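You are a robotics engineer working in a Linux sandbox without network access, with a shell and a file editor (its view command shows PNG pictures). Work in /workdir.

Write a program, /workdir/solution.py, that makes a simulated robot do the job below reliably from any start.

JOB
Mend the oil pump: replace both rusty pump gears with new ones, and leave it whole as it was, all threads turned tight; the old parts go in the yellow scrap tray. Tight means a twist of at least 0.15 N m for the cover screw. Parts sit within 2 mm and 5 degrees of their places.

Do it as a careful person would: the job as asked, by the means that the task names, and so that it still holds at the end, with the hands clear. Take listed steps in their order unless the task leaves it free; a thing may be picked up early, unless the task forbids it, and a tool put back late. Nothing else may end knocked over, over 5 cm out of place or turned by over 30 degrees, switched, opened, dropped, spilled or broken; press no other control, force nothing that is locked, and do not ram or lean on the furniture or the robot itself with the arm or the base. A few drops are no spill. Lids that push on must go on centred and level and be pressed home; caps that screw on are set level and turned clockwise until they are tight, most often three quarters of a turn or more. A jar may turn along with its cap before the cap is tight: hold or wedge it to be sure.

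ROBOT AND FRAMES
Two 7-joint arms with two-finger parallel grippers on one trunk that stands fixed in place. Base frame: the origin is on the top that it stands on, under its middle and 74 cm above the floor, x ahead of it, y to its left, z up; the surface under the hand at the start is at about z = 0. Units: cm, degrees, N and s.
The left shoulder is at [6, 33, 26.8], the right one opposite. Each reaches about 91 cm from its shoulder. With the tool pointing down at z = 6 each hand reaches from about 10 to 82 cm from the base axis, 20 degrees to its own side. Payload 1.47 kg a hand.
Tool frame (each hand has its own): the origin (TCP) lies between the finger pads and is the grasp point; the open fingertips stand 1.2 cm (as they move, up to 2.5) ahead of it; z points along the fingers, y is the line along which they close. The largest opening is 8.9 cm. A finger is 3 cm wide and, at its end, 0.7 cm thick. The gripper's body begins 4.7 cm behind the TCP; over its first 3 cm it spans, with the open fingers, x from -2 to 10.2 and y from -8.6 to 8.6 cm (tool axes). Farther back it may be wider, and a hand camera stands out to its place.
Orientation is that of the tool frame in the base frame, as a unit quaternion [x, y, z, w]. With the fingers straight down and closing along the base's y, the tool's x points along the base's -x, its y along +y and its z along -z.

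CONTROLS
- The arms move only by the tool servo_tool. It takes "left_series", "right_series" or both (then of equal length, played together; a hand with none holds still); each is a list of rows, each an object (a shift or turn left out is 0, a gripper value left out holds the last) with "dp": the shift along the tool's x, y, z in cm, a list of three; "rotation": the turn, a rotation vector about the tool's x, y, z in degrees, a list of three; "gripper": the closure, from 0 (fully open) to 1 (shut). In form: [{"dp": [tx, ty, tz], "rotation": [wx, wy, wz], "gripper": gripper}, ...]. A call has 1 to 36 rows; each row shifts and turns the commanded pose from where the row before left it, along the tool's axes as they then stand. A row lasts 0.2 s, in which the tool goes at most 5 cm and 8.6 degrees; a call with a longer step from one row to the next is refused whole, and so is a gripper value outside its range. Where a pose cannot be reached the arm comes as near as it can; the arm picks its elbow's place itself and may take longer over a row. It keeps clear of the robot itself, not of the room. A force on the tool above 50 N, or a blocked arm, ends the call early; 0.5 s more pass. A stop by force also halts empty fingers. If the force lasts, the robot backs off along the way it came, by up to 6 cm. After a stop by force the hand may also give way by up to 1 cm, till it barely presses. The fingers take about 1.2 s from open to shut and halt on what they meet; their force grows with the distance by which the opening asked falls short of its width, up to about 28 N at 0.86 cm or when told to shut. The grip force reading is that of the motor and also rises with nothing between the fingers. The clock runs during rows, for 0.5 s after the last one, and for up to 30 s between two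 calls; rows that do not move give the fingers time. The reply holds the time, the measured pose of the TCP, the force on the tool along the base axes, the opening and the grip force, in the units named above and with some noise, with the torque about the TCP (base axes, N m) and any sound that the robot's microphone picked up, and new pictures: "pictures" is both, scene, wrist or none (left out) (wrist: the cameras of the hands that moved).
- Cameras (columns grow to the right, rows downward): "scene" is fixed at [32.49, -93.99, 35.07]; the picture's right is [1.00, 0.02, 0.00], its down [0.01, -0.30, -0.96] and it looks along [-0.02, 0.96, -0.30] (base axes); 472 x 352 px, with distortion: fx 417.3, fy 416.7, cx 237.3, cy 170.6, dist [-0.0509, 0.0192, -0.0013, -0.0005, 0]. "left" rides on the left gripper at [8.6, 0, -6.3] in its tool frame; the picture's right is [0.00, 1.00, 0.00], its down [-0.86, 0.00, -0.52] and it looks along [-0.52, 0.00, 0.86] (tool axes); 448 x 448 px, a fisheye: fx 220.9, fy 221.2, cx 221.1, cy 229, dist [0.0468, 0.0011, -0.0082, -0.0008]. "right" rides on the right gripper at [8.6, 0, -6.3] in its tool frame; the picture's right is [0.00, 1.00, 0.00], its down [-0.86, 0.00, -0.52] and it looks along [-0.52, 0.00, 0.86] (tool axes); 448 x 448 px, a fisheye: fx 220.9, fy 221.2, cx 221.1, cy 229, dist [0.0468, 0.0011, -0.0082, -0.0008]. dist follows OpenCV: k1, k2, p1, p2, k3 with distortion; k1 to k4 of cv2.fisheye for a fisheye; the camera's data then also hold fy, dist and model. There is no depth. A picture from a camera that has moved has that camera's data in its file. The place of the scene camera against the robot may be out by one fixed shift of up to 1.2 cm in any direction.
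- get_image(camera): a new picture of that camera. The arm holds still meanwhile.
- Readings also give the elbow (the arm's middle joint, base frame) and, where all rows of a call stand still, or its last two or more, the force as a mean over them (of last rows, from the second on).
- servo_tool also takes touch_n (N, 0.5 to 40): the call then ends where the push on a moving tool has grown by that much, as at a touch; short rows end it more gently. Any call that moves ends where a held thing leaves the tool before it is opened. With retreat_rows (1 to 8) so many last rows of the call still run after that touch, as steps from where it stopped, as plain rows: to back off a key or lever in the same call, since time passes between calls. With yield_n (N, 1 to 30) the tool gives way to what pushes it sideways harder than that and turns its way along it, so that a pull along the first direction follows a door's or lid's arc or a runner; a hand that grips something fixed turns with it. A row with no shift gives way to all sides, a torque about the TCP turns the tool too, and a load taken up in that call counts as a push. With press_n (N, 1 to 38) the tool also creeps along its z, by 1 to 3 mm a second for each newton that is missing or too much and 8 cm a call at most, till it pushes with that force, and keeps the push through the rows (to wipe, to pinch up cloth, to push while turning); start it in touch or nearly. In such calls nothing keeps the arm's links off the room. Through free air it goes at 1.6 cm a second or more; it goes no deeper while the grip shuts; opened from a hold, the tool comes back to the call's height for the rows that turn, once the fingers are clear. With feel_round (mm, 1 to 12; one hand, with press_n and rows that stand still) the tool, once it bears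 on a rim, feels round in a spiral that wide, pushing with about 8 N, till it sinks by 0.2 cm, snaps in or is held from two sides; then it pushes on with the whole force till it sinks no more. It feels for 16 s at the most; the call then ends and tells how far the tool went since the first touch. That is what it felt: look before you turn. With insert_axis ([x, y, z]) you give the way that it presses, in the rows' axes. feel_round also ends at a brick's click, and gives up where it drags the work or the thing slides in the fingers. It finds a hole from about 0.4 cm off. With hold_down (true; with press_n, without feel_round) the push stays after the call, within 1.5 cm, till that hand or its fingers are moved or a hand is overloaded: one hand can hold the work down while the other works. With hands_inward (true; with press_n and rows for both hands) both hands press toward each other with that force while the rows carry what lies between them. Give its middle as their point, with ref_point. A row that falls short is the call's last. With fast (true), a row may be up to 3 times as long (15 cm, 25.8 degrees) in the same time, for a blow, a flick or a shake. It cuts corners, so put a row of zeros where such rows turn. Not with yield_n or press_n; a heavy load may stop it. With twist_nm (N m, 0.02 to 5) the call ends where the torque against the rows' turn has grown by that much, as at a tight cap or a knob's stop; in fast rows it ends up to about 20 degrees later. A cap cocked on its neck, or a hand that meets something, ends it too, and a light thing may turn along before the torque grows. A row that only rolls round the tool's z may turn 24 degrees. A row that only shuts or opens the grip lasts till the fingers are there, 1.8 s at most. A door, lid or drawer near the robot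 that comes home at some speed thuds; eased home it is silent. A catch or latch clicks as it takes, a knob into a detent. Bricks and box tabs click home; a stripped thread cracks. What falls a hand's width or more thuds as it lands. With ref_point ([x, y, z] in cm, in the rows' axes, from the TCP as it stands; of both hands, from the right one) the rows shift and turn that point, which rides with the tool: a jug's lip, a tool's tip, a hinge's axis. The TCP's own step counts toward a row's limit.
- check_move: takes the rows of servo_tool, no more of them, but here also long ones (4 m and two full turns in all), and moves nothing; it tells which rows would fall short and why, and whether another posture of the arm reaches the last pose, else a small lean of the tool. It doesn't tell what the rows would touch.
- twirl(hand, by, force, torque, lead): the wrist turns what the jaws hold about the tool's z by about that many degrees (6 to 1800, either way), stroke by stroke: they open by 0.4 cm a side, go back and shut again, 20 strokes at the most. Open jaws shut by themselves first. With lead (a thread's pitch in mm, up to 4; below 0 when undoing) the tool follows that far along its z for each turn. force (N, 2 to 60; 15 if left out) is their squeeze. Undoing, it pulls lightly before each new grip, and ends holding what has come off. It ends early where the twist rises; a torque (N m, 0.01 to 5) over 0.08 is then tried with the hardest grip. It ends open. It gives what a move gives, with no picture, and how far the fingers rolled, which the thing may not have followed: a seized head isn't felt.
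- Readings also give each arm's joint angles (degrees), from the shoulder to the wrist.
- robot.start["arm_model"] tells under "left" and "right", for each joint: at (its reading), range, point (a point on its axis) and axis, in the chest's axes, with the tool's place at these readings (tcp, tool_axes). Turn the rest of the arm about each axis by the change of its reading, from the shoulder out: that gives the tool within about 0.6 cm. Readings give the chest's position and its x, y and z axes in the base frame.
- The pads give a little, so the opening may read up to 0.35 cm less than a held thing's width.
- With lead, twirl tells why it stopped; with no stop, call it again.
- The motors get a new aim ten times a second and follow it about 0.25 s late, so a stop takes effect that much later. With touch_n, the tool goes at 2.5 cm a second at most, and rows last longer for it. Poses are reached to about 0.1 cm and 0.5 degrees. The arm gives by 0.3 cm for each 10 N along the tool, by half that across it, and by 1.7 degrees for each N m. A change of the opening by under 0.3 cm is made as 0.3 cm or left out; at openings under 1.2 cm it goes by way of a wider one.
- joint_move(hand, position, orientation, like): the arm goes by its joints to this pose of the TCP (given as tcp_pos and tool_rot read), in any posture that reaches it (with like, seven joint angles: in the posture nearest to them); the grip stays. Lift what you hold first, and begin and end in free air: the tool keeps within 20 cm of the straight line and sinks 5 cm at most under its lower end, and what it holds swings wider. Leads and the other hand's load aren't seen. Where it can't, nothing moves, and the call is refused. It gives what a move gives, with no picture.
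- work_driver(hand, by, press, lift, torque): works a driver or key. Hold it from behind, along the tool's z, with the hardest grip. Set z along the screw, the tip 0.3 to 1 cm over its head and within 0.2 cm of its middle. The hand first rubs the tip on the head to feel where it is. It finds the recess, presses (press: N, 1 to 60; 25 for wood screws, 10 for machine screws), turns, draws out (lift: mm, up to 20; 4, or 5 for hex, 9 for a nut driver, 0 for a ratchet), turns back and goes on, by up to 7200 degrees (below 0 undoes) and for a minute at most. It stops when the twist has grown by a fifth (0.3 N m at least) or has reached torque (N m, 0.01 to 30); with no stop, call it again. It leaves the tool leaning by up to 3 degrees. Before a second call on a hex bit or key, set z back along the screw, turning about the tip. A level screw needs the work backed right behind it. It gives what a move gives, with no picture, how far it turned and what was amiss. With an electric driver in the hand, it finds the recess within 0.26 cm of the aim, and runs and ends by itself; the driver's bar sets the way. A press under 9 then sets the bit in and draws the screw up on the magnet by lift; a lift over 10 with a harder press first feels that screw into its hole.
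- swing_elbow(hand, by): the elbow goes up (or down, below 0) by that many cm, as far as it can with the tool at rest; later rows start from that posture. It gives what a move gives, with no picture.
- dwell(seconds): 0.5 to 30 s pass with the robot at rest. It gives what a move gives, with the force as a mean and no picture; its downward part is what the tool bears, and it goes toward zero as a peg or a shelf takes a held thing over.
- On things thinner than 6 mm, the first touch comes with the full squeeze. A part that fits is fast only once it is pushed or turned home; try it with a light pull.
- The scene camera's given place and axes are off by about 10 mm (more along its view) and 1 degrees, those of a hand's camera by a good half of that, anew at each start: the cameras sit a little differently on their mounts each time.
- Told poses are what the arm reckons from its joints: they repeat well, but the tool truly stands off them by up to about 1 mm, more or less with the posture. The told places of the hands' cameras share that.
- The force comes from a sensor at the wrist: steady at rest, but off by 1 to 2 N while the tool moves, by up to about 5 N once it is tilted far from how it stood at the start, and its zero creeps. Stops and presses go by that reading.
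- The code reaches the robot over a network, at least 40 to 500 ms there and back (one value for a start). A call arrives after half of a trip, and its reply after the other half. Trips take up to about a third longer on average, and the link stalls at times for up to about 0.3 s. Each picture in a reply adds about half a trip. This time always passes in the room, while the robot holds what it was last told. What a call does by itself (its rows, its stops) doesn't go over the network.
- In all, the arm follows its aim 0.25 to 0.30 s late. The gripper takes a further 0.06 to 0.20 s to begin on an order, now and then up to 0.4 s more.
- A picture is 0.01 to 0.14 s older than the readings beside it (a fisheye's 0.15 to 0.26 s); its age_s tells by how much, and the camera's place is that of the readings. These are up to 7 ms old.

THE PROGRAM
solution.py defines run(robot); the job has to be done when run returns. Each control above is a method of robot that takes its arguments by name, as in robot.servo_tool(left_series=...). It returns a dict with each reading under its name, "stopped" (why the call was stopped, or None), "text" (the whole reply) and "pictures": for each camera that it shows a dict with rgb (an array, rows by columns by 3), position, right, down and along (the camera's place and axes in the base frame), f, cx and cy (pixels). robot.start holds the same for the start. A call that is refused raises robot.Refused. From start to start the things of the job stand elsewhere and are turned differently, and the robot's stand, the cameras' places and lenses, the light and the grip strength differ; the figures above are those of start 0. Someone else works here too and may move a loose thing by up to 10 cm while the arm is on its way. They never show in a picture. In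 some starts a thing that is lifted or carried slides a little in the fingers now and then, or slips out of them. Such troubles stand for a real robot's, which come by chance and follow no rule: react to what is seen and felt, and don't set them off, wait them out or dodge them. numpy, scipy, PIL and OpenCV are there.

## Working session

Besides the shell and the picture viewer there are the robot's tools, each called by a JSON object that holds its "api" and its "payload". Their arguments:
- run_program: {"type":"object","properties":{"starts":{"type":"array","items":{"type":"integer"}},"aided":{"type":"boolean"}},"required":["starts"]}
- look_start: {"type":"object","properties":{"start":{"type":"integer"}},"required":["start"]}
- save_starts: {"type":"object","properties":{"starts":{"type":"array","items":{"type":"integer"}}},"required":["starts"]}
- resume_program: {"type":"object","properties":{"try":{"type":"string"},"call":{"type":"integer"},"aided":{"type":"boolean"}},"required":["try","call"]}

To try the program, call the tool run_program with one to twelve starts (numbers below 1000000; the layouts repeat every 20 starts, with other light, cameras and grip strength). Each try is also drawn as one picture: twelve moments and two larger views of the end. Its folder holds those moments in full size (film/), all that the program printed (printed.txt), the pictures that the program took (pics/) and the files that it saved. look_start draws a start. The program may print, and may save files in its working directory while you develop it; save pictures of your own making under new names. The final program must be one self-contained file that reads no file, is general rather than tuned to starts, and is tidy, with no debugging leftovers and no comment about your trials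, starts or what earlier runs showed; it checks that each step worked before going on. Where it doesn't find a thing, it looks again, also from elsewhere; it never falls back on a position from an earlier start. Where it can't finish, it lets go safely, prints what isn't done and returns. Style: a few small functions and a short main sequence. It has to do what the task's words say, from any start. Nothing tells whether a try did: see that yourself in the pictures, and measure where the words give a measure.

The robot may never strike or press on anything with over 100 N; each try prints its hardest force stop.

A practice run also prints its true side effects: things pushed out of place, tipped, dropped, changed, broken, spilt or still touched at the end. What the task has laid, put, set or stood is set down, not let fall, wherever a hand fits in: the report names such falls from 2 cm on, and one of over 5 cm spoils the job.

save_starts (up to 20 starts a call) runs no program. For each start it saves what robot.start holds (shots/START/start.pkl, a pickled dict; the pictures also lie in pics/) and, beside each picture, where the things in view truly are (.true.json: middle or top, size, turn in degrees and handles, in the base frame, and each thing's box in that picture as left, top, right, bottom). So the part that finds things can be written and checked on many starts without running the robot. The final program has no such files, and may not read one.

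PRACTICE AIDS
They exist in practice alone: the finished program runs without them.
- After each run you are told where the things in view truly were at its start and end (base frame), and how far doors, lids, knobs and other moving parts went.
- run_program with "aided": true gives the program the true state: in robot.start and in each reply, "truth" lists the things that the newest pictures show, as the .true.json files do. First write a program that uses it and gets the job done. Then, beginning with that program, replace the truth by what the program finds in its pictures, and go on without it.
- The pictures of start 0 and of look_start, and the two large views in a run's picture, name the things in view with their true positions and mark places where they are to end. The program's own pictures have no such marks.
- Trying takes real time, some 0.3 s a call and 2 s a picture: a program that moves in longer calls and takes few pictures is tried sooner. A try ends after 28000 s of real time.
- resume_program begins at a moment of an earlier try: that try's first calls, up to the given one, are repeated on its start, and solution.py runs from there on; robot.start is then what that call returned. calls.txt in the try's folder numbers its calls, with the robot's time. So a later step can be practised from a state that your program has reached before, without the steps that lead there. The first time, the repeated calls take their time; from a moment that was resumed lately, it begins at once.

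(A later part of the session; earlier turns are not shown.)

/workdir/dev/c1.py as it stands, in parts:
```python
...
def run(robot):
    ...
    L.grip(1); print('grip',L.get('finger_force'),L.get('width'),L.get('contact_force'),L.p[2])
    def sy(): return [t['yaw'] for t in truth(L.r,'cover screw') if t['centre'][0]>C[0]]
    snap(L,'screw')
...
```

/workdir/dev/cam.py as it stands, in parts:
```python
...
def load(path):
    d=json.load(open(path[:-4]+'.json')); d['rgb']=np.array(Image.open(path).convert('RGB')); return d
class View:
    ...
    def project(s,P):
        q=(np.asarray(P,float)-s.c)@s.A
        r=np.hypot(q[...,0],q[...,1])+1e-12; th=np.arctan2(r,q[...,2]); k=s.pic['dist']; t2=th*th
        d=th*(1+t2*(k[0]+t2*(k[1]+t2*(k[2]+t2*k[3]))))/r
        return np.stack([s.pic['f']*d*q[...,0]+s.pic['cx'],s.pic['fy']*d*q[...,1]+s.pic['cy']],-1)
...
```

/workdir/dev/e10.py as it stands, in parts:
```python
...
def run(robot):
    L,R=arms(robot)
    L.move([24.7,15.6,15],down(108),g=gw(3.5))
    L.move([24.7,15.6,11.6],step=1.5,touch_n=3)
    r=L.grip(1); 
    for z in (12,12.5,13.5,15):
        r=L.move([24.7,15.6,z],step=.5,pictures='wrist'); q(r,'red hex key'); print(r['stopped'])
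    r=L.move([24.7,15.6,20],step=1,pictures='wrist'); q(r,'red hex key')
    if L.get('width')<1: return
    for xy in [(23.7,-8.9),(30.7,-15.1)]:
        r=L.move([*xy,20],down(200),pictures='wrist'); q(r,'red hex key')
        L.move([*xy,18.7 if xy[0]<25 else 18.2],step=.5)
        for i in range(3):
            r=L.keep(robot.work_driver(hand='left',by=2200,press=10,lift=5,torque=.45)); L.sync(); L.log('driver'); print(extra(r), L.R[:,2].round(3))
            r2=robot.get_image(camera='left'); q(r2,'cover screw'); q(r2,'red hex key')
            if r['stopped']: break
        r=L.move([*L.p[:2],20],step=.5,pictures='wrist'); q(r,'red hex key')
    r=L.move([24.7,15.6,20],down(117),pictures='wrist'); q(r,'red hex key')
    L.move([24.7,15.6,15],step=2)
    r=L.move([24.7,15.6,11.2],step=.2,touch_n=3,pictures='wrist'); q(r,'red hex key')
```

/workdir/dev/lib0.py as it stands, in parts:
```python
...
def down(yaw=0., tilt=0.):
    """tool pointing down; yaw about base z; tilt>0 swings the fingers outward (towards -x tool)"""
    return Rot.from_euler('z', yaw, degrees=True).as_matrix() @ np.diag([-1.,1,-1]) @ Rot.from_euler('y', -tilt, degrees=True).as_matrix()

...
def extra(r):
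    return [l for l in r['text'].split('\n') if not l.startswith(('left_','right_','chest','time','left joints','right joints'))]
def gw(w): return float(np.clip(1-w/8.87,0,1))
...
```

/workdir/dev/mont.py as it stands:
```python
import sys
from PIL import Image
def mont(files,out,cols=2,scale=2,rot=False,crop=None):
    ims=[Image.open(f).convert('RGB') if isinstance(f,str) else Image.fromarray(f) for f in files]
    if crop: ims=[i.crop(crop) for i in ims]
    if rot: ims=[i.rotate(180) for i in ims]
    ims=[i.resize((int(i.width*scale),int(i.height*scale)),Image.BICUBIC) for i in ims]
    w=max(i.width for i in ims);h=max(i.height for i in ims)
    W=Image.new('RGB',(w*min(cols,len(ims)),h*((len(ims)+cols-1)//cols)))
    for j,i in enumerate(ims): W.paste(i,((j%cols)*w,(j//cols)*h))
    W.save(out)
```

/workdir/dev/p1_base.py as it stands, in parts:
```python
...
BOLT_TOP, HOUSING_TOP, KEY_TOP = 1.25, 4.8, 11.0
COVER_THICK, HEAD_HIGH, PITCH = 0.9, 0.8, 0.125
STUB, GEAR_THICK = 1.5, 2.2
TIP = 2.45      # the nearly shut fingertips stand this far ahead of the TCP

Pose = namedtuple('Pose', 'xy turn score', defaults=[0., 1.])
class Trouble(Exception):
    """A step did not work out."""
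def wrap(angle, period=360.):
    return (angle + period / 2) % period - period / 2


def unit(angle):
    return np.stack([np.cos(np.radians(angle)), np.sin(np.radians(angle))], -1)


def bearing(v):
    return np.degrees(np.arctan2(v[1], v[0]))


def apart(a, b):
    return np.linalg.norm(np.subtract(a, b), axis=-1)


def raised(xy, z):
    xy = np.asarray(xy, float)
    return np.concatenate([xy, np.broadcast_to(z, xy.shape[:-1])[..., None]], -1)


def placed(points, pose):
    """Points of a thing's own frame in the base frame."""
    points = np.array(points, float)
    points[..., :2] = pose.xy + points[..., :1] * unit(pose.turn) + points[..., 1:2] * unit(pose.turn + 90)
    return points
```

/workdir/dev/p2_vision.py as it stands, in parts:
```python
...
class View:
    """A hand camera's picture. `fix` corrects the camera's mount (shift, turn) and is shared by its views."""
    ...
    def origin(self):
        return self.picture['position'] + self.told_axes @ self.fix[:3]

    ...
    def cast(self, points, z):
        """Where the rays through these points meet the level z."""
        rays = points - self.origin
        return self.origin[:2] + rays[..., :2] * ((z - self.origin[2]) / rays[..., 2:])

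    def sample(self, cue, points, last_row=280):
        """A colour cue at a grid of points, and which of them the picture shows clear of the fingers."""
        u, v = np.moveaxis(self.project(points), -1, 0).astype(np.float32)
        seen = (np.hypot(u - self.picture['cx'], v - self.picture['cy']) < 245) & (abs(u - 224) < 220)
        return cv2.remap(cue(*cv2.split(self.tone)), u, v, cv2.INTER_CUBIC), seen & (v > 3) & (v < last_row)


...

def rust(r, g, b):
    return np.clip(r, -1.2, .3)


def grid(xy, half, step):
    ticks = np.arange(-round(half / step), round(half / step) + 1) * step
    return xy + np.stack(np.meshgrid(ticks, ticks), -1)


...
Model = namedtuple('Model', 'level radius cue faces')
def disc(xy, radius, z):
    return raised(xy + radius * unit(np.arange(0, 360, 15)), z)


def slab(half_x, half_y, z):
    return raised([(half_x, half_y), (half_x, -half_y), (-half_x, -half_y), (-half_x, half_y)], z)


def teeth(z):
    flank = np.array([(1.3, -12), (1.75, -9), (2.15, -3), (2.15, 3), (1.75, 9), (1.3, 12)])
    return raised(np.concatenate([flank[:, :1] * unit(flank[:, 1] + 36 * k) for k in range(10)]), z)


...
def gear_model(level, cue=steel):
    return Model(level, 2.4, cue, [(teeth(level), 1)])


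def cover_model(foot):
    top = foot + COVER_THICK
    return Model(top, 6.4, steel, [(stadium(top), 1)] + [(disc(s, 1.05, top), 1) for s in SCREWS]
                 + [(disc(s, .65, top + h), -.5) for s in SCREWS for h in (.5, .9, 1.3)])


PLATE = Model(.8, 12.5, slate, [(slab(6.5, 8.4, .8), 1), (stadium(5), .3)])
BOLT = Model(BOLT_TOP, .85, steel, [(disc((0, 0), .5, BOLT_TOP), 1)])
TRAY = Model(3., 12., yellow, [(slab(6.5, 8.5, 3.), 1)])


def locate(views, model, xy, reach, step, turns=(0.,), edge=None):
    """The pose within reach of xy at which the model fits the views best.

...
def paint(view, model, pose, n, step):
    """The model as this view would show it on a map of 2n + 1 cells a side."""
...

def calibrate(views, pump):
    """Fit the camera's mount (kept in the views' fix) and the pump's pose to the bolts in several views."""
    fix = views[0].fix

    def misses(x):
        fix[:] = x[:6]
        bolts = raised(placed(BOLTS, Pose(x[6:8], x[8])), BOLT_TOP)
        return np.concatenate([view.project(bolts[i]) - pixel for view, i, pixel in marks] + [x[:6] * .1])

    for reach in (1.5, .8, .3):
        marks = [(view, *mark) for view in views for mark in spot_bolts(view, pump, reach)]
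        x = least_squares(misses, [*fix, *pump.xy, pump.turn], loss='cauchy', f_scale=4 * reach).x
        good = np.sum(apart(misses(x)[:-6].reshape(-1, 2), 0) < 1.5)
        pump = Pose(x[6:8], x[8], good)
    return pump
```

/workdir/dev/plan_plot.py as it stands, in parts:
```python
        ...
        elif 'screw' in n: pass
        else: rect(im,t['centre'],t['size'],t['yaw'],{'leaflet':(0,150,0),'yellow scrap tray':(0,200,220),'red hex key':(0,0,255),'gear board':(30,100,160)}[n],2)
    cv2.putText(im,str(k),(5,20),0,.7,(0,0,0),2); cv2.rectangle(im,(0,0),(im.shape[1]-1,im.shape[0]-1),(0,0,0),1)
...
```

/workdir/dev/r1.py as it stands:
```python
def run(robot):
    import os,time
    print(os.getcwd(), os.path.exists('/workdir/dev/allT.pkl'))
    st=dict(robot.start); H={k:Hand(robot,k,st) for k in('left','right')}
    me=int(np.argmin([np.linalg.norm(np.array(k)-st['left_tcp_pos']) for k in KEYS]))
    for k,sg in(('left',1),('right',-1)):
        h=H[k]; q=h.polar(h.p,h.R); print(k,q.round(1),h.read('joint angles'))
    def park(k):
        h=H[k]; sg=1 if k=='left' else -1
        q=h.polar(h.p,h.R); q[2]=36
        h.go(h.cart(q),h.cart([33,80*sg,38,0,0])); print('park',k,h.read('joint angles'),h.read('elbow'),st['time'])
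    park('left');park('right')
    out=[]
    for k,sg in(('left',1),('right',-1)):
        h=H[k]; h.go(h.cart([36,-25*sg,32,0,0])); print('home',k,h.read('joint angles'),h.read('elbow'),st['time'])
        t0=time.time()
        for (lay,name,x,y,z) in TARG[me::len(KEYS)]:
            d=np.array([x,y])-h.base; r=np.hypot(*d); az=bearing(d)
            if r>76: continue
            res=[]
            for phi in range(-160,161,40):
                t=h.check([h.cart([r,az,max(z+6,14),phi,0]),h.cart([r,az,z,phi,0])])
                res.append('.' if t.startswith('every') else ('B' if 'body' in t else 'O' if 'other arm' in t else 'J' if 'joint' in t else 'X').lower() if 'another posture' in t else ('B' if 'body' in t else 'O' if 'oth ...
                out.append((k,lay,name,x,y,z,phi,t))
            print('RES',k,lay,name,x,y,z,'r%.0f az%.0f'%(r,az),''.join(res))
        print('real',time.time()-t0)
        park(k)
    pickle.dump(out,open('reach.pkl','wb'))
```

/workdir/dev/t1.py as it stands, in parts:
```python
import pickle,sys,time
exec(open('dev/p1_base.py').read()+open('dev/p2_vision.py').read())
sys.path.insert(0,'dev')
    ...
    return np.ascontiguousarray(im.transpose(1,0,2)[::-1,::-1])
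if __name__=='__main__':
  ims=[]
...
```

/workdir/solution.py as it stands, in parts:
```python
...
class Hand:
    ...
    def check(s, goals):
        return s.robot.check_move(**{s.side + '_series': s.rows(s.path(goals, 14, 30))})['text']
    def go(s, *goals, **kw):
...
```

View /workdir/v/a.png

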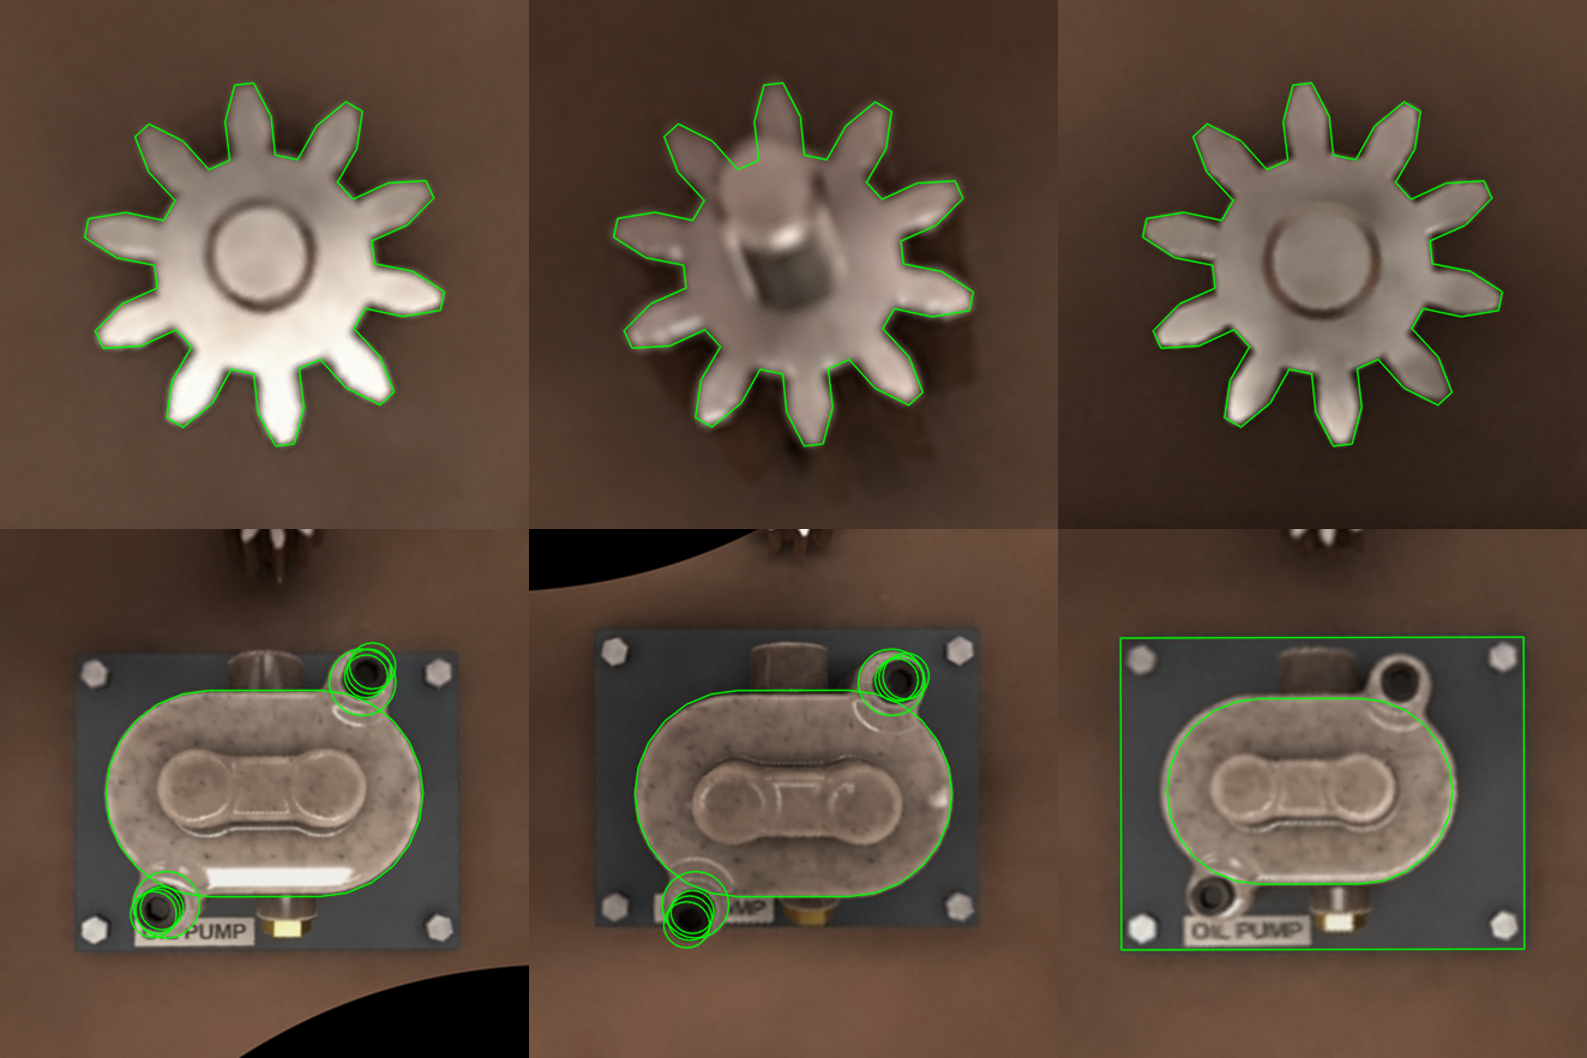

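```bash
cd /workdir; python3 - <<'E'
s=open('dev/p2_vision.py').read()
s=s.replace('''def rust(r, g, b):
    return np.clip(r, -1.2, .3)
''','''def wood(r, g, b):
    return np.clip((g - b - .03) * 12, 0, 1) * np.clip(g * 6, 0, 1)


def dark(r, g, b):
    return np.clip(-g, -.3, 1.2)


def paper(r, g, b):
    return np.float32((b - r > .18) & (g > .1))


def bare(r, g, b):
    return np.float32((abs(b - r) < .17) & (abs(g - r) < .13) & (g - b < .08) & (g > -.7) & (g < .45))
''')
s=s.replace('''def cover_model(foot):''','''def prism(outline, low, high):
    ring = np.roll(outline, -1, 0)
    return [np.concatenate([raised([a, b], low), raised([b, a], high)]) for a, b in zip(outline, ring)]


def toppled_model(lean, cue=steel):
    """A gear that rests on two teeth, its axis leaning towards its x."""
    tip_over = Rotation.from_euler('zy', [18, lean], degrees=True)
    half, end, stub = GEAR_THICK / 2, GEAR_THICK / 2 + STUB, .6 * unit(np.arange(0, 360, 30))
    pieces = [(stub, -end, -half), (teeth(0)[:, :2], -half, half), (stub, half, end)]
    pieces = [[tip_over.apply(face) + (0, 0, TOPPLED_HEIGHT) for face in
               prism(outline, low, high) + [raised(outline[::-1], low), raised(outline, high)]]
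              for outline, low, high in pieces]
    middles = [np.array([face.mean(0) for face in piece]) for piece in pieces]
    normals = [np.array([np.cross(face, np.roll(face, -1, 0)).sum(0) for face in piece]) for piece in pieces]

    def faces(view, pose):
        eye = placed(view.origin - [*pose.xy, 0], Pose(0, -pose.turn))
        for k in np.argsort([-apart(m[-2:].mean(0), eye) for m in middles]):
            sight, normal = (v / apart(v, 0)[:, None] for v in (eye - middles[k], normals[k]))
            facing = np.sum(sight * normal, 1)
            mirrored = 2 * facing * normal[:, 2] - sight[:, 2]
            for i in np.r_[np.argsort(-apart(middles[k][:-2], eye)), -2, -1]:
                if facing[i] > 0:
                    yield pieces[k][i], np.clip(.3 + .7 * mirrored[i], -.3, 1) if cue is steel else 1

    return Model(TOPPLED_HEIGHT, 3.6, cue, faces)


def cover_model(foot):''')
s=s.replace('''TRAY = Model(3., 12., yellow, [(slab(6.5, 8.5, 3.), 1)])
''','''TRAY = Model(3., 12., yellow, [(slab(6.5, 8.5, 3.), 1)])
BOARD = Model(3.2, 10.5, wood, [(slab(6.5, 7., 3.2), 1)])
KEY = Model(KEY_TOP, 5., red, [(face, 1) for face in
                               [slab(.85, 3.75, KEY_TOP)] + prism(slab(.85, 3.75, 0)[:, :2], 9.1, KEY_TOP)])
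''')
open('dev/p2_vision.py','w').write(s)
s=open('dev/p1_base.py').read()
s=s.replace("STUB, GEAR_THICK = 1.5, 2.2\n","STUB, GEAR_THICK, TOPPLED_HEIGHT = 1.5, 2.2, 2.15\n")
s=s.replace("TIP = 2.45 ","HOVER = 14.5    # at this height of the TCP the empty hand clears everything on the bench\nTIP = 2.45 ")
open('dev/p1_base.py','w').write(s)
E
cat > dev/p3_hand.py <<'E'

# ---------------------------------------------------------------- moving
# A Goal's heading is the direction in which the camera stands out from the hand; its tilt lifts that side.

Goal = namedtuple('Goal', 'xy z heading tilt', defaults=[0.])


class Slipped(Trouble):
    """The thing in the hand has left it."""


def tool_axes(heading, tilt):
    return Rotation.from_euler('ZXY', np.stack(np.broadcast_arrays(heading, 180, tilt), -1), degrees=True)


def closure(opening):
    return float(np.clip(1 - opening / 8.87, 0, 1))


def hand_outline(goal, opening):
    """Points on the outside of the fingers, the gripper's body and its camera."""
    fingers = [(x, side * (opening / 2 + out), z) for x in (-1.5, 0, 1.5) for side in (-1, 1)
               for z, out in ((TIP, 0), (TIP, .7), (.5, 1.2), (-1.5, 2.4), (-3, 3.8), (-4.7, 4.2))]
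    camera = [(x, y, -4.7) for x in (-2, 2, 5, 8, 10.2) for y in (-2.2, 2.2)]
    body = [p for z in (-7.7, -12, -17) for p in disc((0, 0), 5, z)[::2]]
    return tool_axes(goal.heading, goal.tilt).apply(fingers + camera + body) + raised(goal.xy, goal.z)


class Hand:
    def __init__(self, robot, side):
        model = robot.start['arm_model'][side]
        self.robot, self.side, self.readings = robot, side, dict(robot.start)
        self.base = np.array(model['point'][0][:2])
        self.wrist_sense = -np.sign(np.dot(model['axis'][6], model['tool_axes'][2]))
        self.fix = np.zeros(6)      # see View
        self.pump = None            # where this arm, with its own small errors, finds the pump
        self.load = None            # Pose of the held thing, counted from the TCP and the heading
        self.parked = False
        self.track(afresh=True)

    def read(self, name):
        return np.array(self.readings[f'{self.side}_{name}'], float)

    def track(self, afresh=False):
        """Follow the commanded pose, from which rows start: single readings scatter round it."""
        position, axes = self.read('tcp_pos'), Rotation.from_quat(self.read('tool_rot'))
        if afresh:
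            self.position, self.axes, self.count = position, axes, 1
        else:
            self.count = min(self.count + 1, 8)
            self.position = self.position + (position - self.position) / self.count
            self.axes = self.axes * (self.axes.inv() * axes) ** (1 / self.count)

    @property
    def here(self):
        x, y, z = self.axes.as_matrix().T
        return Goal(self.position[:2], self.position[2], bearing(y) + 90, np.degrees(np.arctan2(x[2], -z[2])))

    def swing(self, goal, near=0.):
        """The heading against the direction from the arm's base, which is about what the last joint reads."""
        return near + wrap(goal.heading - bearing(goal.xy - self.base) - near)

    @property
    def wrist(self):
        return self.swing(self.here, self.wrist_sense * self.read('joint angles')[6])

    def slack(self, xy):
        """How far a place lies inside the ring that the arm reaches with the tool pointing down."""
        distance = apart(xy, self.base)
        return np.minimum(distance - 17.5, 70 - distance)

    def path(self, goals, step=4.6, turn=8.):
        """Poses along straight lines that bend round the arm's own base and never wind the wrist up."""
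        poses, start, swing = [], self.here, self.wrist
        for goal in goals:
            line = np.linspace([*start.xy, start.z, swing, start.tilt],
                               [*goal.xy, goal.z, self.swing(goal), goal.tilt], 1000)
            offset = line[:, :2] - self.base
            distance = apart(offset, 0)
            line[:, :2] = self.base + offset * np.maximum(1, min(26, *distance[[0, -1]]) / distance)[:, None]
            line[:, 3] += bearing(offset.T)
            change = np.diff(line, axis=0)
            effort = np.r_[0, np.maximum(apart(change[:, :3], 0) / step, apart(change[:, 3:], 0) / turn).cumsum()]
            marks = np.linspace(0, effort[-1], int(np.ceil(effort[-1] - .01)) + 1)[1:]
            knots = np.transpose([np.interp(marks, effort, column) for column in line.T])
            poses += [(knot[:3], tool_axes(*knot[3:])) for knot in knots]
            start, swing = goal, self.swing(goal)
        return poses

    def rows(self, poses):
        starts = [(self.position, self.axes)] + poses
        return [{'dp': axes.inv().apply(goal - position).tolist(),
                 'rotation': (axes.inv() * goal_axes).as_rotvec(degrees=True).tolist()}
                for (position, axes), (goal, goal_axes) in zip(starts, poses)]

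    def servo(self, rows, **options):
        """Play rows and tell whether they were stopped."""
        self.readings = self.robot.servo_tool(**{f'{self.side}_series': rows}, **options)
        self.parked, stopped = False, bool(self.readings['stopped'])
        if stopped and 'touch_n' in options:
            self.position = raised(self.position[:2], self.read('tcp_pos')[2])
        elif stopped or 'press_n' in options:
            self.track(afresh=True)
        else:
            for row in rows:
                self.position = self.position + self.axes.apply(row.get('dp', [0, 0, 0]))
                self.axes = self.axes * Rotation.from_rotvec(row.get('rotation', [0, 0, 0]), degrees=True)
        if apart(self.read('tcp_pos'), self.position) > .8:
            self.track(afresh=True)
            raise Trouble('the arm fell short')
        if self.load and self.read('width') < .5:
            self.load = None
            raise Slipped('a part slipped out of the fingers')
        return stopped

    def route(self, goal, height):
        """Up, across at the given height or more, and down."""
        here = self.here
        top = max(here.z, goal.z, height)
        return [here._replace(z=top), goal._replace(z=top), goal]

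    def can_reach(self, goal):
        rows = self.rows(self.path(self.route(goal, HOVER)))
        if len(rows) > 36:
            rows = self.rows(self.path(self.route(goal, HOVER), 12, 24))
        return not rows or 'fall short' not in self.robot.check_move(**{f'{self.side}_series': rows})['text']

    def move(self, *goals, opening=None):
        poses = self.path(goals) or [(self.position, self.axes)]
        for i in range(0, len(poses), 36):
            rows = self.rows(poses[i:i + 36])
            if opening is not None:
                rows[0]['gripper'] = closure(opening)
            if self.servo(rows):
                raise Trouble('the arm was stopped on its way')
        self.track()

    def travel(self, goal, height=HOVER, opening=None):
        self.move(*self.route(goal, height), opening=opening)

    def rise(self, height=HOVER):
        if self.here.z < height:
            self.move(self.here._replace(z=height))

    def park(self):
        if not self.parked:
            side = np.sign(self.base[1]) * 80
            self.travel(Goal(self.base + 58 * unit(side), 40., side))
            self.parked = True

    def lower(self, z, slow=.5, force=3.):
        """Sink to a touch that is expected at about this height of the TCP; tell by how much it came higher."""
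        top = self.here.z
        slow = min(z + slow, top)
        levels = np.r_[np.linspace(top, slow, int(np.ceil((top - slow) / 1.2)) + 1)[1:],
                       np.arange(slow - .12, z - .5, -.12)]
        poses = [(raised(self.here.xy, level), self.axes) for level in levels]
        self.servo(self.rows(poses), touch_n=force)
        return self.here.z - z

    def grip(self, opening):
        if opening:
            self.load = None
        self.servo([{'gripper': closure(opening)}])
        return self.read('width')

    def roll(self, degrees, step=23.5, pitch=0.):
        """Rows that turn the hand clockwise, seen from above, and follow a thread."""
        n = int(np.ceil(abs(degrees) / step))
        return [{'rotation': [0, 0, degrees / n], 'dp': [0, 0, pitch * degrees / n / 360]}] * n

    def look(self):
        self.readings = self.robot.dwell(seconds=.5)
        return View(self.robot.get_image(camera=self.side)['pictures'][self.side], self.fix)

E
cat > dev/p4_bench.py <<'E'

# ---------------------------------------------------------------- the bench

CIRCLE = np.arange(0., 360, 15)
HALF_CIRCLE = np.arange(-100., 101, 10)
CELLS = np.stack(np.meshgrid(np.arange(0., 64), np.arange(-64., 65)), -1)


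def filled(pose, half_x, half_y, top):
    """The top of a box as a cloud of points."""
    xs, ys = (np.linspace(-half, half, int(half * 3) + 2) for half in (half_x, half_y))
    return placed(raised(np.stack(np.meshgrid(xs, ys), -1).reshape(-1, 2), top), pose)


class Bench:
    """What is known of the bench, and which hand goes where."""

    def __init__(self, robot):
        self.hands = [Hand(robot, 'right'), Hand(robot, 'left')]
        self.hand = self.hands[0]
        self.views, self.free = [], np.zeros(CELLS.shape[:2], bool)
        self.leaflet = np.zeros((0, 3))
        self.pump = self.tray = self.board = self.key = self.cover = None

    def look(self):
        view = self.hand.look()
        is_bare, seen = view.sample(bare, raised(CELLS, 0), last_row=235)
        seen &= apart(CELLS, view.origin[:2]) < .9 * view.origin[2]
        self.free[seen] = is_bare[seen] > .5
        return view

    def survey(self, x=26.):
        """Look the whole bench over, each hand its own side."""
        self.views = []
        for self.hand, other in (self.hands[::-1], self.hands):
            other.park()
            side = np.sign(self.hand.base[1])
            for y in (40, 22, 4):
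                self.hand.travel(Goal(np.array([x, side * y]), 24., -90 * side), opening=9)
                self.views.append(self.look())

    def nearest_views(self, xy, count=1):
        return sorted(self.views, key=lambda view: apart(view.origin[:2], xy))[:count]

    def spot(self, model, least):
        """Find a large thing in the survey's views."""
        finds = [locate([view], model, view.origin[:2], 24, .5, HALF_CIRCLE[1:-1]) for view in self.views]
        rough = max(finds, key=lambda pose: pose.score)
        pose = locate(self.nearest_views(rough.xy), model, rough.xy, 4, .2, rough.turn + np.arange(-12, 13, 3))
        return pose if pose.score > least else None

    def take_stock(self):
        self.pump, self.tray = self.spot(PLATE, .5), self.spot(TRAY, .5)
        self.board, self.key = self.spot(BOARD, .5), self.spot(KEY, .5)
        white = [view.sample(paper, raised(CELLS, 0)) for view in self.views]
        white = sum(is_paper * seen for is_paper, seen in white) / np.maximum(sum(seen for _, seen in white), 1)
        white = ndimage.binary_closing((white > .4) & (CELLS[..., 0] > 30), np.ones((9, 9)))
        self.leaflet = raised(CELLS[ndimage.binary_erosion(white, np.ones((9, 9)))], 27.)

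    def obstacles(self):
        boxes = [(self.pump, 6.5, 8.4, BOLT_TOP), (self.pump, 4.6, 5., 7.3), (self.tray, 6.5, 8.5, 3.),
                 (self.board, 6.5, 7., 3.2), (self.key, .9, 3.8, KEY_TOP)]
        return np.concatenate([filled(*box) for box in boxes if box[0]] + [self.leaflet])

    def clearance(self, goal, opening):
        points, tops = hand_outline(goal, opening)[:, None], self.obstacles()
        tops = tops[(apart(tops[:, :2], goal.xy) < 25) & (apart(tops[:, :2], goal.xy) > 0)]
        gaps = np.maximum(apart(points[..., :2], tops[:, :2]), points[..., 2] - tops[:, 2])
        return gaps.min(initial=9)

    def use(self, *places):
        """Bring in the hand that reaches all these places best."""
        def ease(hand):
            return min(3, *(hand.slack(xy) for xy in places)) + .1 * (hand is self.hand)

        self.hand = max(self.hands, key=ease)
        for hand in self.hands:
            if hand is not self.hand:
                hand.park()
        if self.hand.pump is None:
            self.measure_pump()
        return self.hand

    def choose(self, goals, opening=2.2):
        """The handiest of these goals that the hand reaches."""
        hand = self.hand

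        def cost(goal):
            swing = hand.swing(goal)
            return (abs(swing - hand.wrist) / 300 + max(0, abs(swing) - 130) / 30
                    - min(2.5, self.clearance(goal, opening)) - min(4, hand.slack(goal.xy)) / 2)

        for goal in sorted((goal for goal in goals if abs(hand.swing(goal)) < 168), key=cost):
            if hand.can_reach(goal):
                return goal
        raise Trouble('a place is out of reach')

    def look_at(self, xy, z=HOVER, headings=CIRCLE, lead=7.):
        """A view with the camera about over this place."""
        self.hand.travel(self.choose([Goal(xy - lead * unit(h), z, h) for h in headings]))
        return self.look()

    def measure_pump(self):
        """Calibrate the hand's camera on the pump's bolts, seen from several sides and heights."""
        hand, views = self.hand, []
        outward = bearing(self.pump.xy - hand.base)
        for swing, z, lead in ((-130, 22, 9), (-110, HOVER, 5), (-40, HOVER, 11), (0, HOVER, 4),
                               (50, 22, 6), (110, HOVER, 11), (130, HOVER, 5)):
            headings = outward + swing + np.array([-15, 0, 15])
            options = [Goal(self.pump.xy - k * lead * unit(h), z, h) for h in headings for k in (1, .6, .2)]
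            options = [goal for goal in options if hand.slack(goal.xy) > 2][:3]
            if options:
                hand.travel(self.choose(options), opening=9)
                views.append(self.look())
        pump = calibrate(views, self.pump)
        if pump.score < 12:
            raise Trouble("the pump's bolts were not seen well")
        hand.pump = self.pump = pump

    def free_spot(self, near, room=8.5):
        """A bare place on the table that the hand reaches."""
        space = ndimage.distance_transform_edt(np.pad(self.free, 1))[1:-1, 1:-1]
        merit = np.minimum(space, room) + np.minimum(self.hand.slack(CELLS), 6) - apart(CELLS, near) / 15
        return CELLS[np.unravel_index(merit.argmax(), merit.shape)]

E
cat > dev/s1.py <<'E'
def run(robot):
    bench=Bench(robot); STATE['bench']=bench
    bench.survey(); bench.take_stock()
    note('STOCK',bench.pump,bench.tray,bench.board,bench.key,len(bench.leaflet))
    STATE['survey']=list(bench.views)
    for h in (bench.hands[0],bench.hands[1]):
        bench.hand=h
        for o in bench.hands:
            if o is not h: o.park()
        bench.measure_pump(); note('PUMP',h.side,h.pump,h.fix)
    for t in ALLT[layout(robot)]:
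        if t['name']=='new pump gear':
            xy=np.array(t['centre'][:2]); hand=bench.use(xy,bench.pump.xy)
            g=bench.choose([Goal(xy,6.15,h) for h in CIRCLE]); note('GEAR',xy,hand.side,g,bench.clearance(g,2.2))
            hand.travel(g._replace(z=HOVER),opening=2.2); STATE.setdefault('gear',[]).append((t,[bench.look()]))
            if t['tilt']:
                for h in (0,90,180,270):
                    try: STATE['gear'][-1][1].append(bench.look_at(xy,headings=h+np.array([-15,0,15]),lead=2))
                    except Trouble as e: note(e)
    hand=bench.use(bench.key.xy,bench.pump.xy); STATE['key']=bench.look_at(bench.key.xy,20)
    note('SPOT',bench.free_spot(bench.pump.xy))
E
cat > dev/tail.py <<'E'

# ======== dev harness ========
import pickle, time, traceback, functools, os
np.set_printoptions(precision=2, suppress=True, linewidth=200)
STATE = {}; LOG = open('log.txt', 'w'); NOW = {'t': 0, 'n': 0, 'depth': 0}
ALLT = pickle.load(open('/workdir/dev/allT.pkl', 'rb'))
def layout(robot): return int(os.getcwd().rsplit('start', 1)[1]) % 20
def fmt(a):
    if isinstance(a, tuple) and hasattr(a, '_fields'):
        if isinstance(a, Model): return f'M({a.level:.1f},{a.cue.__name__})'
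        return type(a).__name__[0] + '(' + ','.join(fmt(x) for x in a) + ')'
    if isinstance(a, (float, np.floating)): return f'{a:.2f}'
    if isinstance(a, np.ndarray): return str(a) if a.size < 8 else f'arr{a.shape}'
    if isinstance(a, (list, tuple)): return '[' + ','.join(fmt(x) for x in a) + ']' if len(a) < 5 else f'list{len(a)}'
    if isinstance(a, Hand): return a.side[0]
    if isinstance(a, (Bench, View)): return ''
    if callable(a): return getattr(a, '__name__', 'fn')
    return str(a)
def note(*a): LOG.write(f"{NOW['t']:6.1f} #{NOW['n']:<4d}" + ' ' * NOW['depth'] + ' '.join(fmt(x) for x in a) + '\n'); LOG.flush()
def logged(f, enter=False):
    @functools.wraps(f)
    def g(*a, **k):
        if enter: note('>', f.__name__, *a); NOW['depth'] += 1
        try: r = f(*a, **k)
        except Exception as e:
            if enter: NOW['depth'] -= 1
            note('!', f.__name__, repr(e)); raise
        if enter: NOW['depth'] -= 1; note('<', f.__name__, r)
        else: note('=', f.__name__, *a, *[f'{x}={fmt(y)}' for x, y in k.items()], '->', r)
        return r
    return g
class Spy:
    def __init__(s, robot): s.r = robot; s.start = robot.start; s.Refused = robot.Refused
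    def __getattr__(s, name):
        f = getattr(s.r, name)
        def g(*a, **k):
            r = f(*a, **k); NOW['n'] += 1; NOW['t'] = r.get('time', NOW['t'])
            side = 'left' if 'left_series' in k or 'left' in (k.get('hand'), k.get('camera')) else 'right'
            opts = {x: y for x, y in k.items() if not x.endswith('series')}
            if name == 'check_move':
                if 'short' in r['text']: note('  check', side, r['text'][:170])
            elif name == 'get_image':
                T = [t for t in r.get('truth', []) if 'centre' in t and t['name'] not in ('leaflet',) and any(w in t['name'] for w in ('pump', 'cover screw', 'key', 'scrap', 'gear board'))]
                T = [f"{t['name'].replace('pump ', '')}{t['centre']}y{t['yaw']:.0f}" + (f"T{t['tilt']}" if t['tilt'] else '') for t in T]
                new = [t for t in T if t not in NOW.setdefault('seen', set())]; NOW['seen'] |= set(T)
                note('  pic', side, *new)
            elif name != 'dwell':
                q = Rotation.from_quat(r[side + '_tool_rot']).as_matrix()
                ex = [l for l in r['text'].split('\n') if not l.startswith(('left_', 'right_', 'chest', 'time', 'left joints', 'right joints'))]
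                note('  ' + name[:5], side[0], len(k.get(side + '_series', [])), opts or '', r[side + '_tcp_pos'], f'h{bearing(q[:, 1]) + 90:.1f}', 'w', r[side + '_width'], 'F', r[side + '_contact_force'], 'Tz', r[side + '_wrist_torque'][2], 'J7', r[side + '_joint angles'][6], ' / '.join(ex)[:260])
            return r
        return g
for _n in [n for n in globals().get('QUIET', ('locate', 'calibrate')) if n in globals()]: globals()[_n] = logged(globals()[_n])
_sb = spot_bolts
def spot_bolts(*a):
    global locate
    keep = locate; locate = getattr(keep, '__wrapped__', keep)
    try: return _sb(*a)
    finally: locate = keep
for _n in globals().get('LOUD', ()): globals()[_n] = logged(globals()[_n], True)
for _c, _ns in ((Hand, ('lower',)), (Bench, ('choose', 'free_spot', 'use'))):
    for _n in _ns: setattr(_c, _n, logged(getattr(_c, _n)))
_run = run
def dump(x):
    if isinstance(x, View): return ('View', x.picture, x.fix.copy())
    if isinstance(x, Bench): return {k: dump(v) for k, v in vars(x).items()}
    if isinstance(x, Hand): return {k: dump(v) for k, v in vars(x).items() if k in ('side', 'fix', 'pump', 'load', 'parked')}
    if isinstance(x, dict): return {k: dump(v) for k, v in x.items()}
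    if isinstance(x, (list, tuple)): return [dump(v) for v in x]
    return x
def run(robot):
    try: _run(Spy(robot))
    except Exception:
        note(traceback.format_exc()); print(traceback.format_exc()[-400:])
    finally: pickle.dump(dump(STATE), open('state.pkl', 'wb'))
E
cat > dev/build.sh <<'E'
#!/bin/sh
# usage: build.sh main.py [dev]   -> solution.py
cd /workdir; cat dev/p1_base.py dev/p2_vision.py dev/p3_hand.py dev/p4_bench.py "$@" > solution.py; python3 -m py_compile solution.py && wc -l solution.py
E
chmod +x dev/build.sh; dev/build.sh dev/s1.py dev/tail.py
```

```text
677 solution.py
```

{"api": "run_program", "payload": {"starts": [2,9], "aided": true}}

```text
start 2: the program ran to its end; ended at 61 s after 41 calls; force stops 0; side effects: none; picture: runs/018_start2/film.png
truly, at the start (base frame, cm): new pump gear middle [18.6, 29.2, 2.6], turned -150.0 degrees; new pump gear middle [27.5, 18.7, 2.6], turned -151.0 degrees; pump cover middle [27.2, 28.0, 6.1], turned -90.0 degrees; cover screw middle [23.7, 31.1, 5.4], turned -90.0 degrees; cover screw middle [30.7, 24.9, 5.4], turned -90.0 degrees; yellow scrap tray top [20.9, -5.4, 0.4], turned -118.0 degrees; red hex key middle [25.2, 48.0, 5.7], turned -62.0 degrees; leaflet middle [50.0, 35.6, 13.3], turned -93.0 degrees; gear board middle [21.5, 46.0, 1.6], turned -62.0 degrees; yellow scrap tray middle [20.9, -5.4, 1.5], turned -118.0 degrees
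truly, at the end (base frame, cm): new pump gear middle [18.6, 29.2, 2.6], turned -150.0 degrees; new pump gear middle [27.5, 18.7, 2.6], turned -151.0 degrees; pump cover middle [27.2, 28.0, 6.1], turned -90.0 degrees; cover screw middle [23.7, 31.1, 5.4], turned -90.0 degrees; cover screw middle [30.7, 24.9, 5.4], turned -90.0 degrees; yellow scrap tray top [20.9, -5.4, 0.4], turned -118.0 degrees; red hex key middle [25.2, 48.0, 5.7], turned -62.0 degrees; gear board middle [21.5, 46.0, 1.6], turned -62.0 degrees; leaflet middle [50.0, 35.6, 13.3], turned -93.0 degrees; yellow scrap tray middle [20.9, -5.4, 1.5], turned -118.0 degrees
MP',h.side,h.pump,h.fix)
    ~~~~~~~~~~~~~~~~~~^^
  File "solution.py", line 569, in measure_pump
    hand.travel(self.choose(options), opening=9)
                ~~~~~~~~~~~^^^^^^^^^
  File "solution.py", line 626, in g
    try: r = f(*a, **k)
             ~^^^^^^^^^
  File "solution.py", line 552, in choose
    raise Trouble('a place is out of reach')
<run_path>.Trouble: a place is out of reach

start 9: the program ran to its end; ended at 156 s after 107 calls; force stops 0; side effects: none; picture: runs/018_start9/film.png
truly, at the start (base frame, cm): new pump gear middle [35.6, 17.4, 2.1], turned -53.0 degrees; new pump gear middle [26.5, 42.8, 2.6], turned 31.0 degrees; pump cover middle [27.2, 8.0, 6.1], turned -90.0 degrees; cover screw middle [23.7, 11.1, 5.4], turned -90.0 degrees; cover screw middle [30.7, 4.9, 5.4], turned -90.0 degrees; yellow scrap tray top [21.9, -21.3, 0.4], turned -120.0 degrees; leaflet middle [64.5, 2.6, 13.3], turned -92.0 degrees; red hex key middle [39.2, 26.7, 5.7], turned -101.0 degrees; gear board middle [35.1, 27.5, 1.6], turned -101.0 degrees
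truly, at the end (base frame, cm): new pump gear middle [35.6, 17.4, 2.1], turned -53.0 degrees; new pump gear middle [26.5, 42.8, 2.6], turned 31.0 degrees; pump cover middle [27.2, 8.0, 6.1], turned -90.0 degrees; cover screw middle [23.7, 11.1, 5.4], turned -90.0 degrees; yellow scrap tray top [21.9, -21.3, 0.4], turned -120.0 degrees; red hex key middle [39.2, 26.7, 5.7], turned -101.0 degrees; gear board middle [35.1, 27.5, 1.6], turned -101.0 degrees; connecting rod middle [36.0, -93.0, 8.0], turned -90.0 degrees; gudgeon pin middle [27.7, -82.0, 3.8], turned -90.0 degrees; new piston middle [24.0, -95.5, 2.4], turned -66.0 degrees; rod rack middle [36.0, -93.0, 5.1], turned -90.0 degrees; leaflet middle [64.5, 2.6, 13.3], turned -92.0 degrees; pin board middle [30.5, -82.0, 2.4], turned -90.0 degrees
```

```bash
cd /workdir; cut -c1-210 runs/018_start2/log.txt | grep -v "= locate" | head -60; grep -E "STOCK|PUMP|GEAR|SPOT|check" runs/018_start9/log.txt | cut -c1-250
```

```text
   7.8 #1     servo r 35  [16.05,-90.11,39.87] h-79.8 w 8.88 F [0.30,-0.20,-0.70] Tz 0.00 J7 -11.60 
  15.7 #2     servo l 36  [26.05,39.92,24.03] h269.8 w 8.88 F [-0.40,0.30,-0.20] Tz 0.01 J7 -85.60 
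  16.8 #4     pic left new gear[18.6, 29.2, 2.6]y-150 new gear[27.5, 18.7, 2.6]y-151 cover[27.2, 28.0, 6.1]y-90 cover screw[23.7, 31.1, 5.4]y-90 cover screw[30.7, 24.9, 5.4]y-90 red hex key[25.2, 48.0, 5.7]y-62
  18.6 #5     servo l 4  [26.01,21.95,23.86] h-89.8 w 8.88 F [-0.20,0.10,0.00] Tz 0.00 J7 -60.90 
  19.7 #7     pic left yellow scrap tray[20.9, -5.4, 1.5]y-118
  22.1 #8     servo l 4  [26.16,4.13,24.05] h-89.9 w 8.88 F [-0.30,0.20,0.10] Tz 0.00 J7 -42.00 
  23.2 #10    pic left
  29.9 #11    servo l 29  [15.84,90.17,40.01] h80.3 w 8.88 F [-0.30,-0.20,0.30] Tz 0.01 J7 -12.20 
  35.7 #12    servo r 26  [26.16,-40.03,24.07] h89.8 w 8.88 F [0.10,-0.20,0.10] Tz 0.00 J7 -88.60 
  36.9 #14    pic right
  38.6 #15    servo r 4  [26.03,-21.99,24.05] h90.0 w 8.88 F [-0.40,-0.20,0.00] Tz -0.01 J7 -64.20 
  39.7 #17    pic right
  41.6 #18    servo r 4  [26.12,-4.00,24.11] h90.0 w 8.88 F [0.20,0.00,0.00] Tz 0.01 J7 -43.70 
  42.7 #20    pic right
  42.7 #20  STOCK P([27.39 27.64],-0.08,0.73) P([20.9  -5.88],-27.82,0.95) P([21.16 45.67],30.43,0.89) P([26.05 46.06],27.06,0.69) 464
  42.7 #21  = choose  [G([26.9  29.38],22,-74.43,0.00),G([24.64 32.29],22,-59.43,0.00),G([26.47 29.19],22,-59.43,0.00)] -> G([26.47 29.19],22,-59.43,0.00)
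  49.5 #22    servo r 20  [26.58,29.17,22.23] h-59.3 w 8.88 F [0.10,-0.20,0.40] Tz 0.00 J7 139.80 
  50.6 #24    pic right
  50.6 #25  = choose  [G([24.48 31.71],14.50,-54.43,0.00),G([25.64 30.08],14.50,-54.43,0.00),G([26.8  28.46],14.50,-54.43,0.00)] -> G([26.8  28.46],14.50,-54.43,0.00)
  52.3 #26    servo r 3  [26.92,28.40,14.54] h-54.7 w 8.88 F [0.20,-0.40,-0.40] Tz -0.01 J7 136.10 
  53.5 #28    pic right
  53.5 #29    check right right hand would fall short: row 3, 4, 5, 6, 7, 8, 9 (row 3: the arm would meet the other arm; short by 0.6 cm and 4.0 degrees; no clear posture reaches the last pose fro
  53.5 #30    check right right hand would fall short: row 5, 6, 7, 8, 9 (row 5: the arm would meet the other arm; short by 0.6 cm and 6.0 degrees; no clear posture reaches the last pose from here
  53.5 #31  = choose  [G([16.79 24.69],14.50,15.57,0.00),G([21.03 25.87],14.50,15.57,0.00),G([25.27 27.05],14.50,15.57,0.00)] -> G([25.27 27.05],14.50,15.57,0.00)
  56.5 #32    servo r 9  [25.30,27.00,14.55] h15.6 w 8.88 F [0.20,0.10,-0.10] Tz 0.00 J7 72.20 
  57.6 #34    pic right
  57.6 #35  = choose  [G([25.12 24.34],14.50,55.57,0.00),G([26.03 25.66],14.50,55.57,0.00),G([26.93 26.98],14.50,55.57,0.00)] -> G([25.12 24.34],14.50,55.57,0.00)
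  59.7 #36    servo r 5  [25.22,24.30,14.56] h55.7 w 8.88 F [0.50,0.10,0.00] Tz 0.00 J7 35.20 
  60.8 #38    pic right
  60.8 #39    check right right hand would fall short: row 1, 2, 3, 4, 5, 6, 7, 8, 9 (row 1: the arm would meet the other arm; short by 0.5 cm and 0.0 degrees; another posture of the arm reaches t
  60.8 #40    check right right hand would fall short: row 1, 2 (row 1: the arm would meet the other arm; short by 0.5 cm and 0.0 degrees; another posture of the arm reaches the last pose)
  60.8 #41    check right right hand would fall short: row 1, 2, 3, 4, 5, 6, 7, 8, 9 (row 1: the arm would meet the other arm; short by 0.5 cm and 0.0 degrees; another posture of the arm reaches t
  60.8 #41  ! choose Trouble('a place is out of reach')
  60.8 #41  Traceback (most recent call last):
  File "solution.py", line 674, in run
    try: _run(Spy(robot))
         ~~~~^^^^^^^^^^^^
  File "solution.py", line 591, in run
    bench.measure_pump(); note('PUMP',h.side,h.pump,h.fix)
    ~~~~~~~~~~~~~~~~~~^^
  File "solution.py", line 569, in measure_pump
    hand.travel(self.choose(options), opening=9)
                ~~~~~~~~~~~^^^^^^^^^
  File "solution.py", line 626, in g
    try: r = f(*a, **k)
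             ~^^^^^^^^^
  File "solution.py", line 552, in choose
    raise Trouble('a place is out of reach')
<run_path>.Trouble: a place is out of reach

  42.9 #20  STOCK P([26.74  8.03],-0.87,0.73) P([ 21.11 -21.31],-30.74,0.93) P([34.84 28.02],-11.05,0.90) P([38.64 27.46],-9.84,0.93) 0
  73.9 #48  PUMP right P([27.12  7.99],0.02,26) [ 0.33 -0.07  0.67  0.31  0.63 -0.26]
 118.2 #79  PUMP left P([27.28  8.02],0.16,25) [-0.21 -0.11 -0.95 -0.48  0.46 -0.31]
 118.2 #80  GEAR [35.6 17.4] left G([35.6 17.4],6.15,255.00,0.00) 1.67
 147.9 #100 GEAR [26.5 42.8] left G([26.5 42.8],6.15,300.00,0.00) 5.95
 156.2 #107 SPOT [43.  8.]
```

```bash
cd /workdir; cat > dev/off.py <<'E'
import pickle,sys,time,glob,json
exec(''.join(open(f'/workdir/dev/{f}.py').read() for f in('p1_base','p2_vision','p3_hand','p4_bench')))
sys.path.insert(0,'/workdir/dev')
from mont import mont
from cam import load as loadpic
np.set_printoptions(precision=2,suppress=True,linewidth=150)
ALLT=pickle.load(open('/workdir/dev/allT.pkl','rb'))
def overlay(view,model,pose,half=None,size=300,draw=True):
    half=half or model.radius*1.3; step=2*half/size
    uv=view.project(raised(grid(pose.xy,half,step),model.level)).astype(np.float32)
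    im=cv2.remap(view.picture['rgb'],uv[...,0],uv[...,1],cv2.INTER_CUBIC); n=im.shape[0]//2
    if draw=='paint': im=np.repeat(np.uint8(np.clip(paint(view,model,pose,n,step)*150+80,0,255))[...,None],3,2)
    elif draw=='cue': im=np.repeat(np.uint8(np.clip(view.sample(model.cue,raised(grid(pose.xy,half,step),model.level))[0]*150+80,0,255))[...,None],3,2)
    elif draw:
      for c,s in (model.faces(view,pose) if callable(model.faces) else model.faces):
        cells=(view.cast(placed(c,pose),model.level)-pose.xy)/step+n
        cv2.polylines(im,[np.int32(cells*16)],True,(0,255,0),1,cv2.LINE_AA,4)
    return np.ascontiguousarray(im.transpose(1,0,2)[::-1,::-1])
def undump(x):
    if isinstance(x,list) and len(x)==3 and isinstance(x[0],str) and x[0]=='View' or isinstance(x,tuple) and len(x)==3 and isinstance(x[0],str) and x[0]=='View': return View(x[1],x[2])
    if isinstance(x,dict): return {k:undump(v) for k,v in x.items()}
    if isinstance(x,list): return [undump(v) for v in x]
    return x
def state(run): return undump(pickle.load(open(f'/workdir/runs/{run}/state.pkl','rb')))
def P(p): return f'({p.xy[0]:.2f},{p.xy[1]:.2f}) {p.turn:.1f} s{p.score:.2f}'
E
cat > dev/t2.py <<'E'
exec(open('dev/off.py').read())
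S=state('018_start9'); V9=S['gear'][0][1]
d=pickle.load(open('runs/015_start11/shots.pkl','rb')); fix=np.array([-0.07,-0.11,1.35,-0.02,0.57,-0.57]); V11=[View(d['shots'][i]['pic'],fix) for i in (9,10,11,12,14)]
ims=[]
for V,xy,true in((V9,np.array([35.,18]),90),(V11,np.array([26.,4.5]),46)):
    for lean in (0,46,90):
        t0=time.time()
        m=toppled_model(lean) if lean else gear_model(3.7); turns=np.arange(0,360 if lean==46 else 180,15.) if lean else np.arange(0,36,6.)
        g=locate(V,m,xy,2,.1,turns,.6); t=time.time()-t0
        print(lean,P(g),round(t,1),[round(locate([v],m,xy,2,.1,turns,.6).score,2) for v in V])
        if lean==true:
            ims+=[overlay(v,m,g,draw='cue') for v in V]+[overlay(v,m,g,draw='paint') for v in V]
mont(ims,'v/a.png',5,1)
E
python3 dev/t2.py
```

```text
0 (36.43,17.38) 0.0 s0.15 0.2 [np.float64(0.31), np.float64(0.3), np.float64(0.28), np.float64(0.27), np.float64(0.3)]
46 (36.01,17.46) 26.6 s0.25 1.7 [np.float64(0.44), np.float64(0.36), np.float64(0.42), np.float64(0.47), np.float64(0.47)]
90 (35.66,17.35) 35.0 s0.54 0.7 [np.float64(0.62), np.float64(0.52), np.float64(0.56), np.float64(0.51), np.float64(0.58)]
0 (26.44,3.93) 0.0 s0.28 0.1 [np.float64(0.35), np.float64(0.8), np.float64(0.29), np.float64(0.27), np.float64(0.29)]
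46 (25.77,4.84) 301.1 s0.25 1.3 [np.float64(0.27), np.float64(0.44), np.float64(0.27), np.float64(0.28), np.float64(0.34)]
90 (27.88,4.26) 87.8 s0.14 0.9 [np.float64(0.21), np.float64(0.22), np.float64(0.24), np.float64(0.25), np.float64(0.24)]
```

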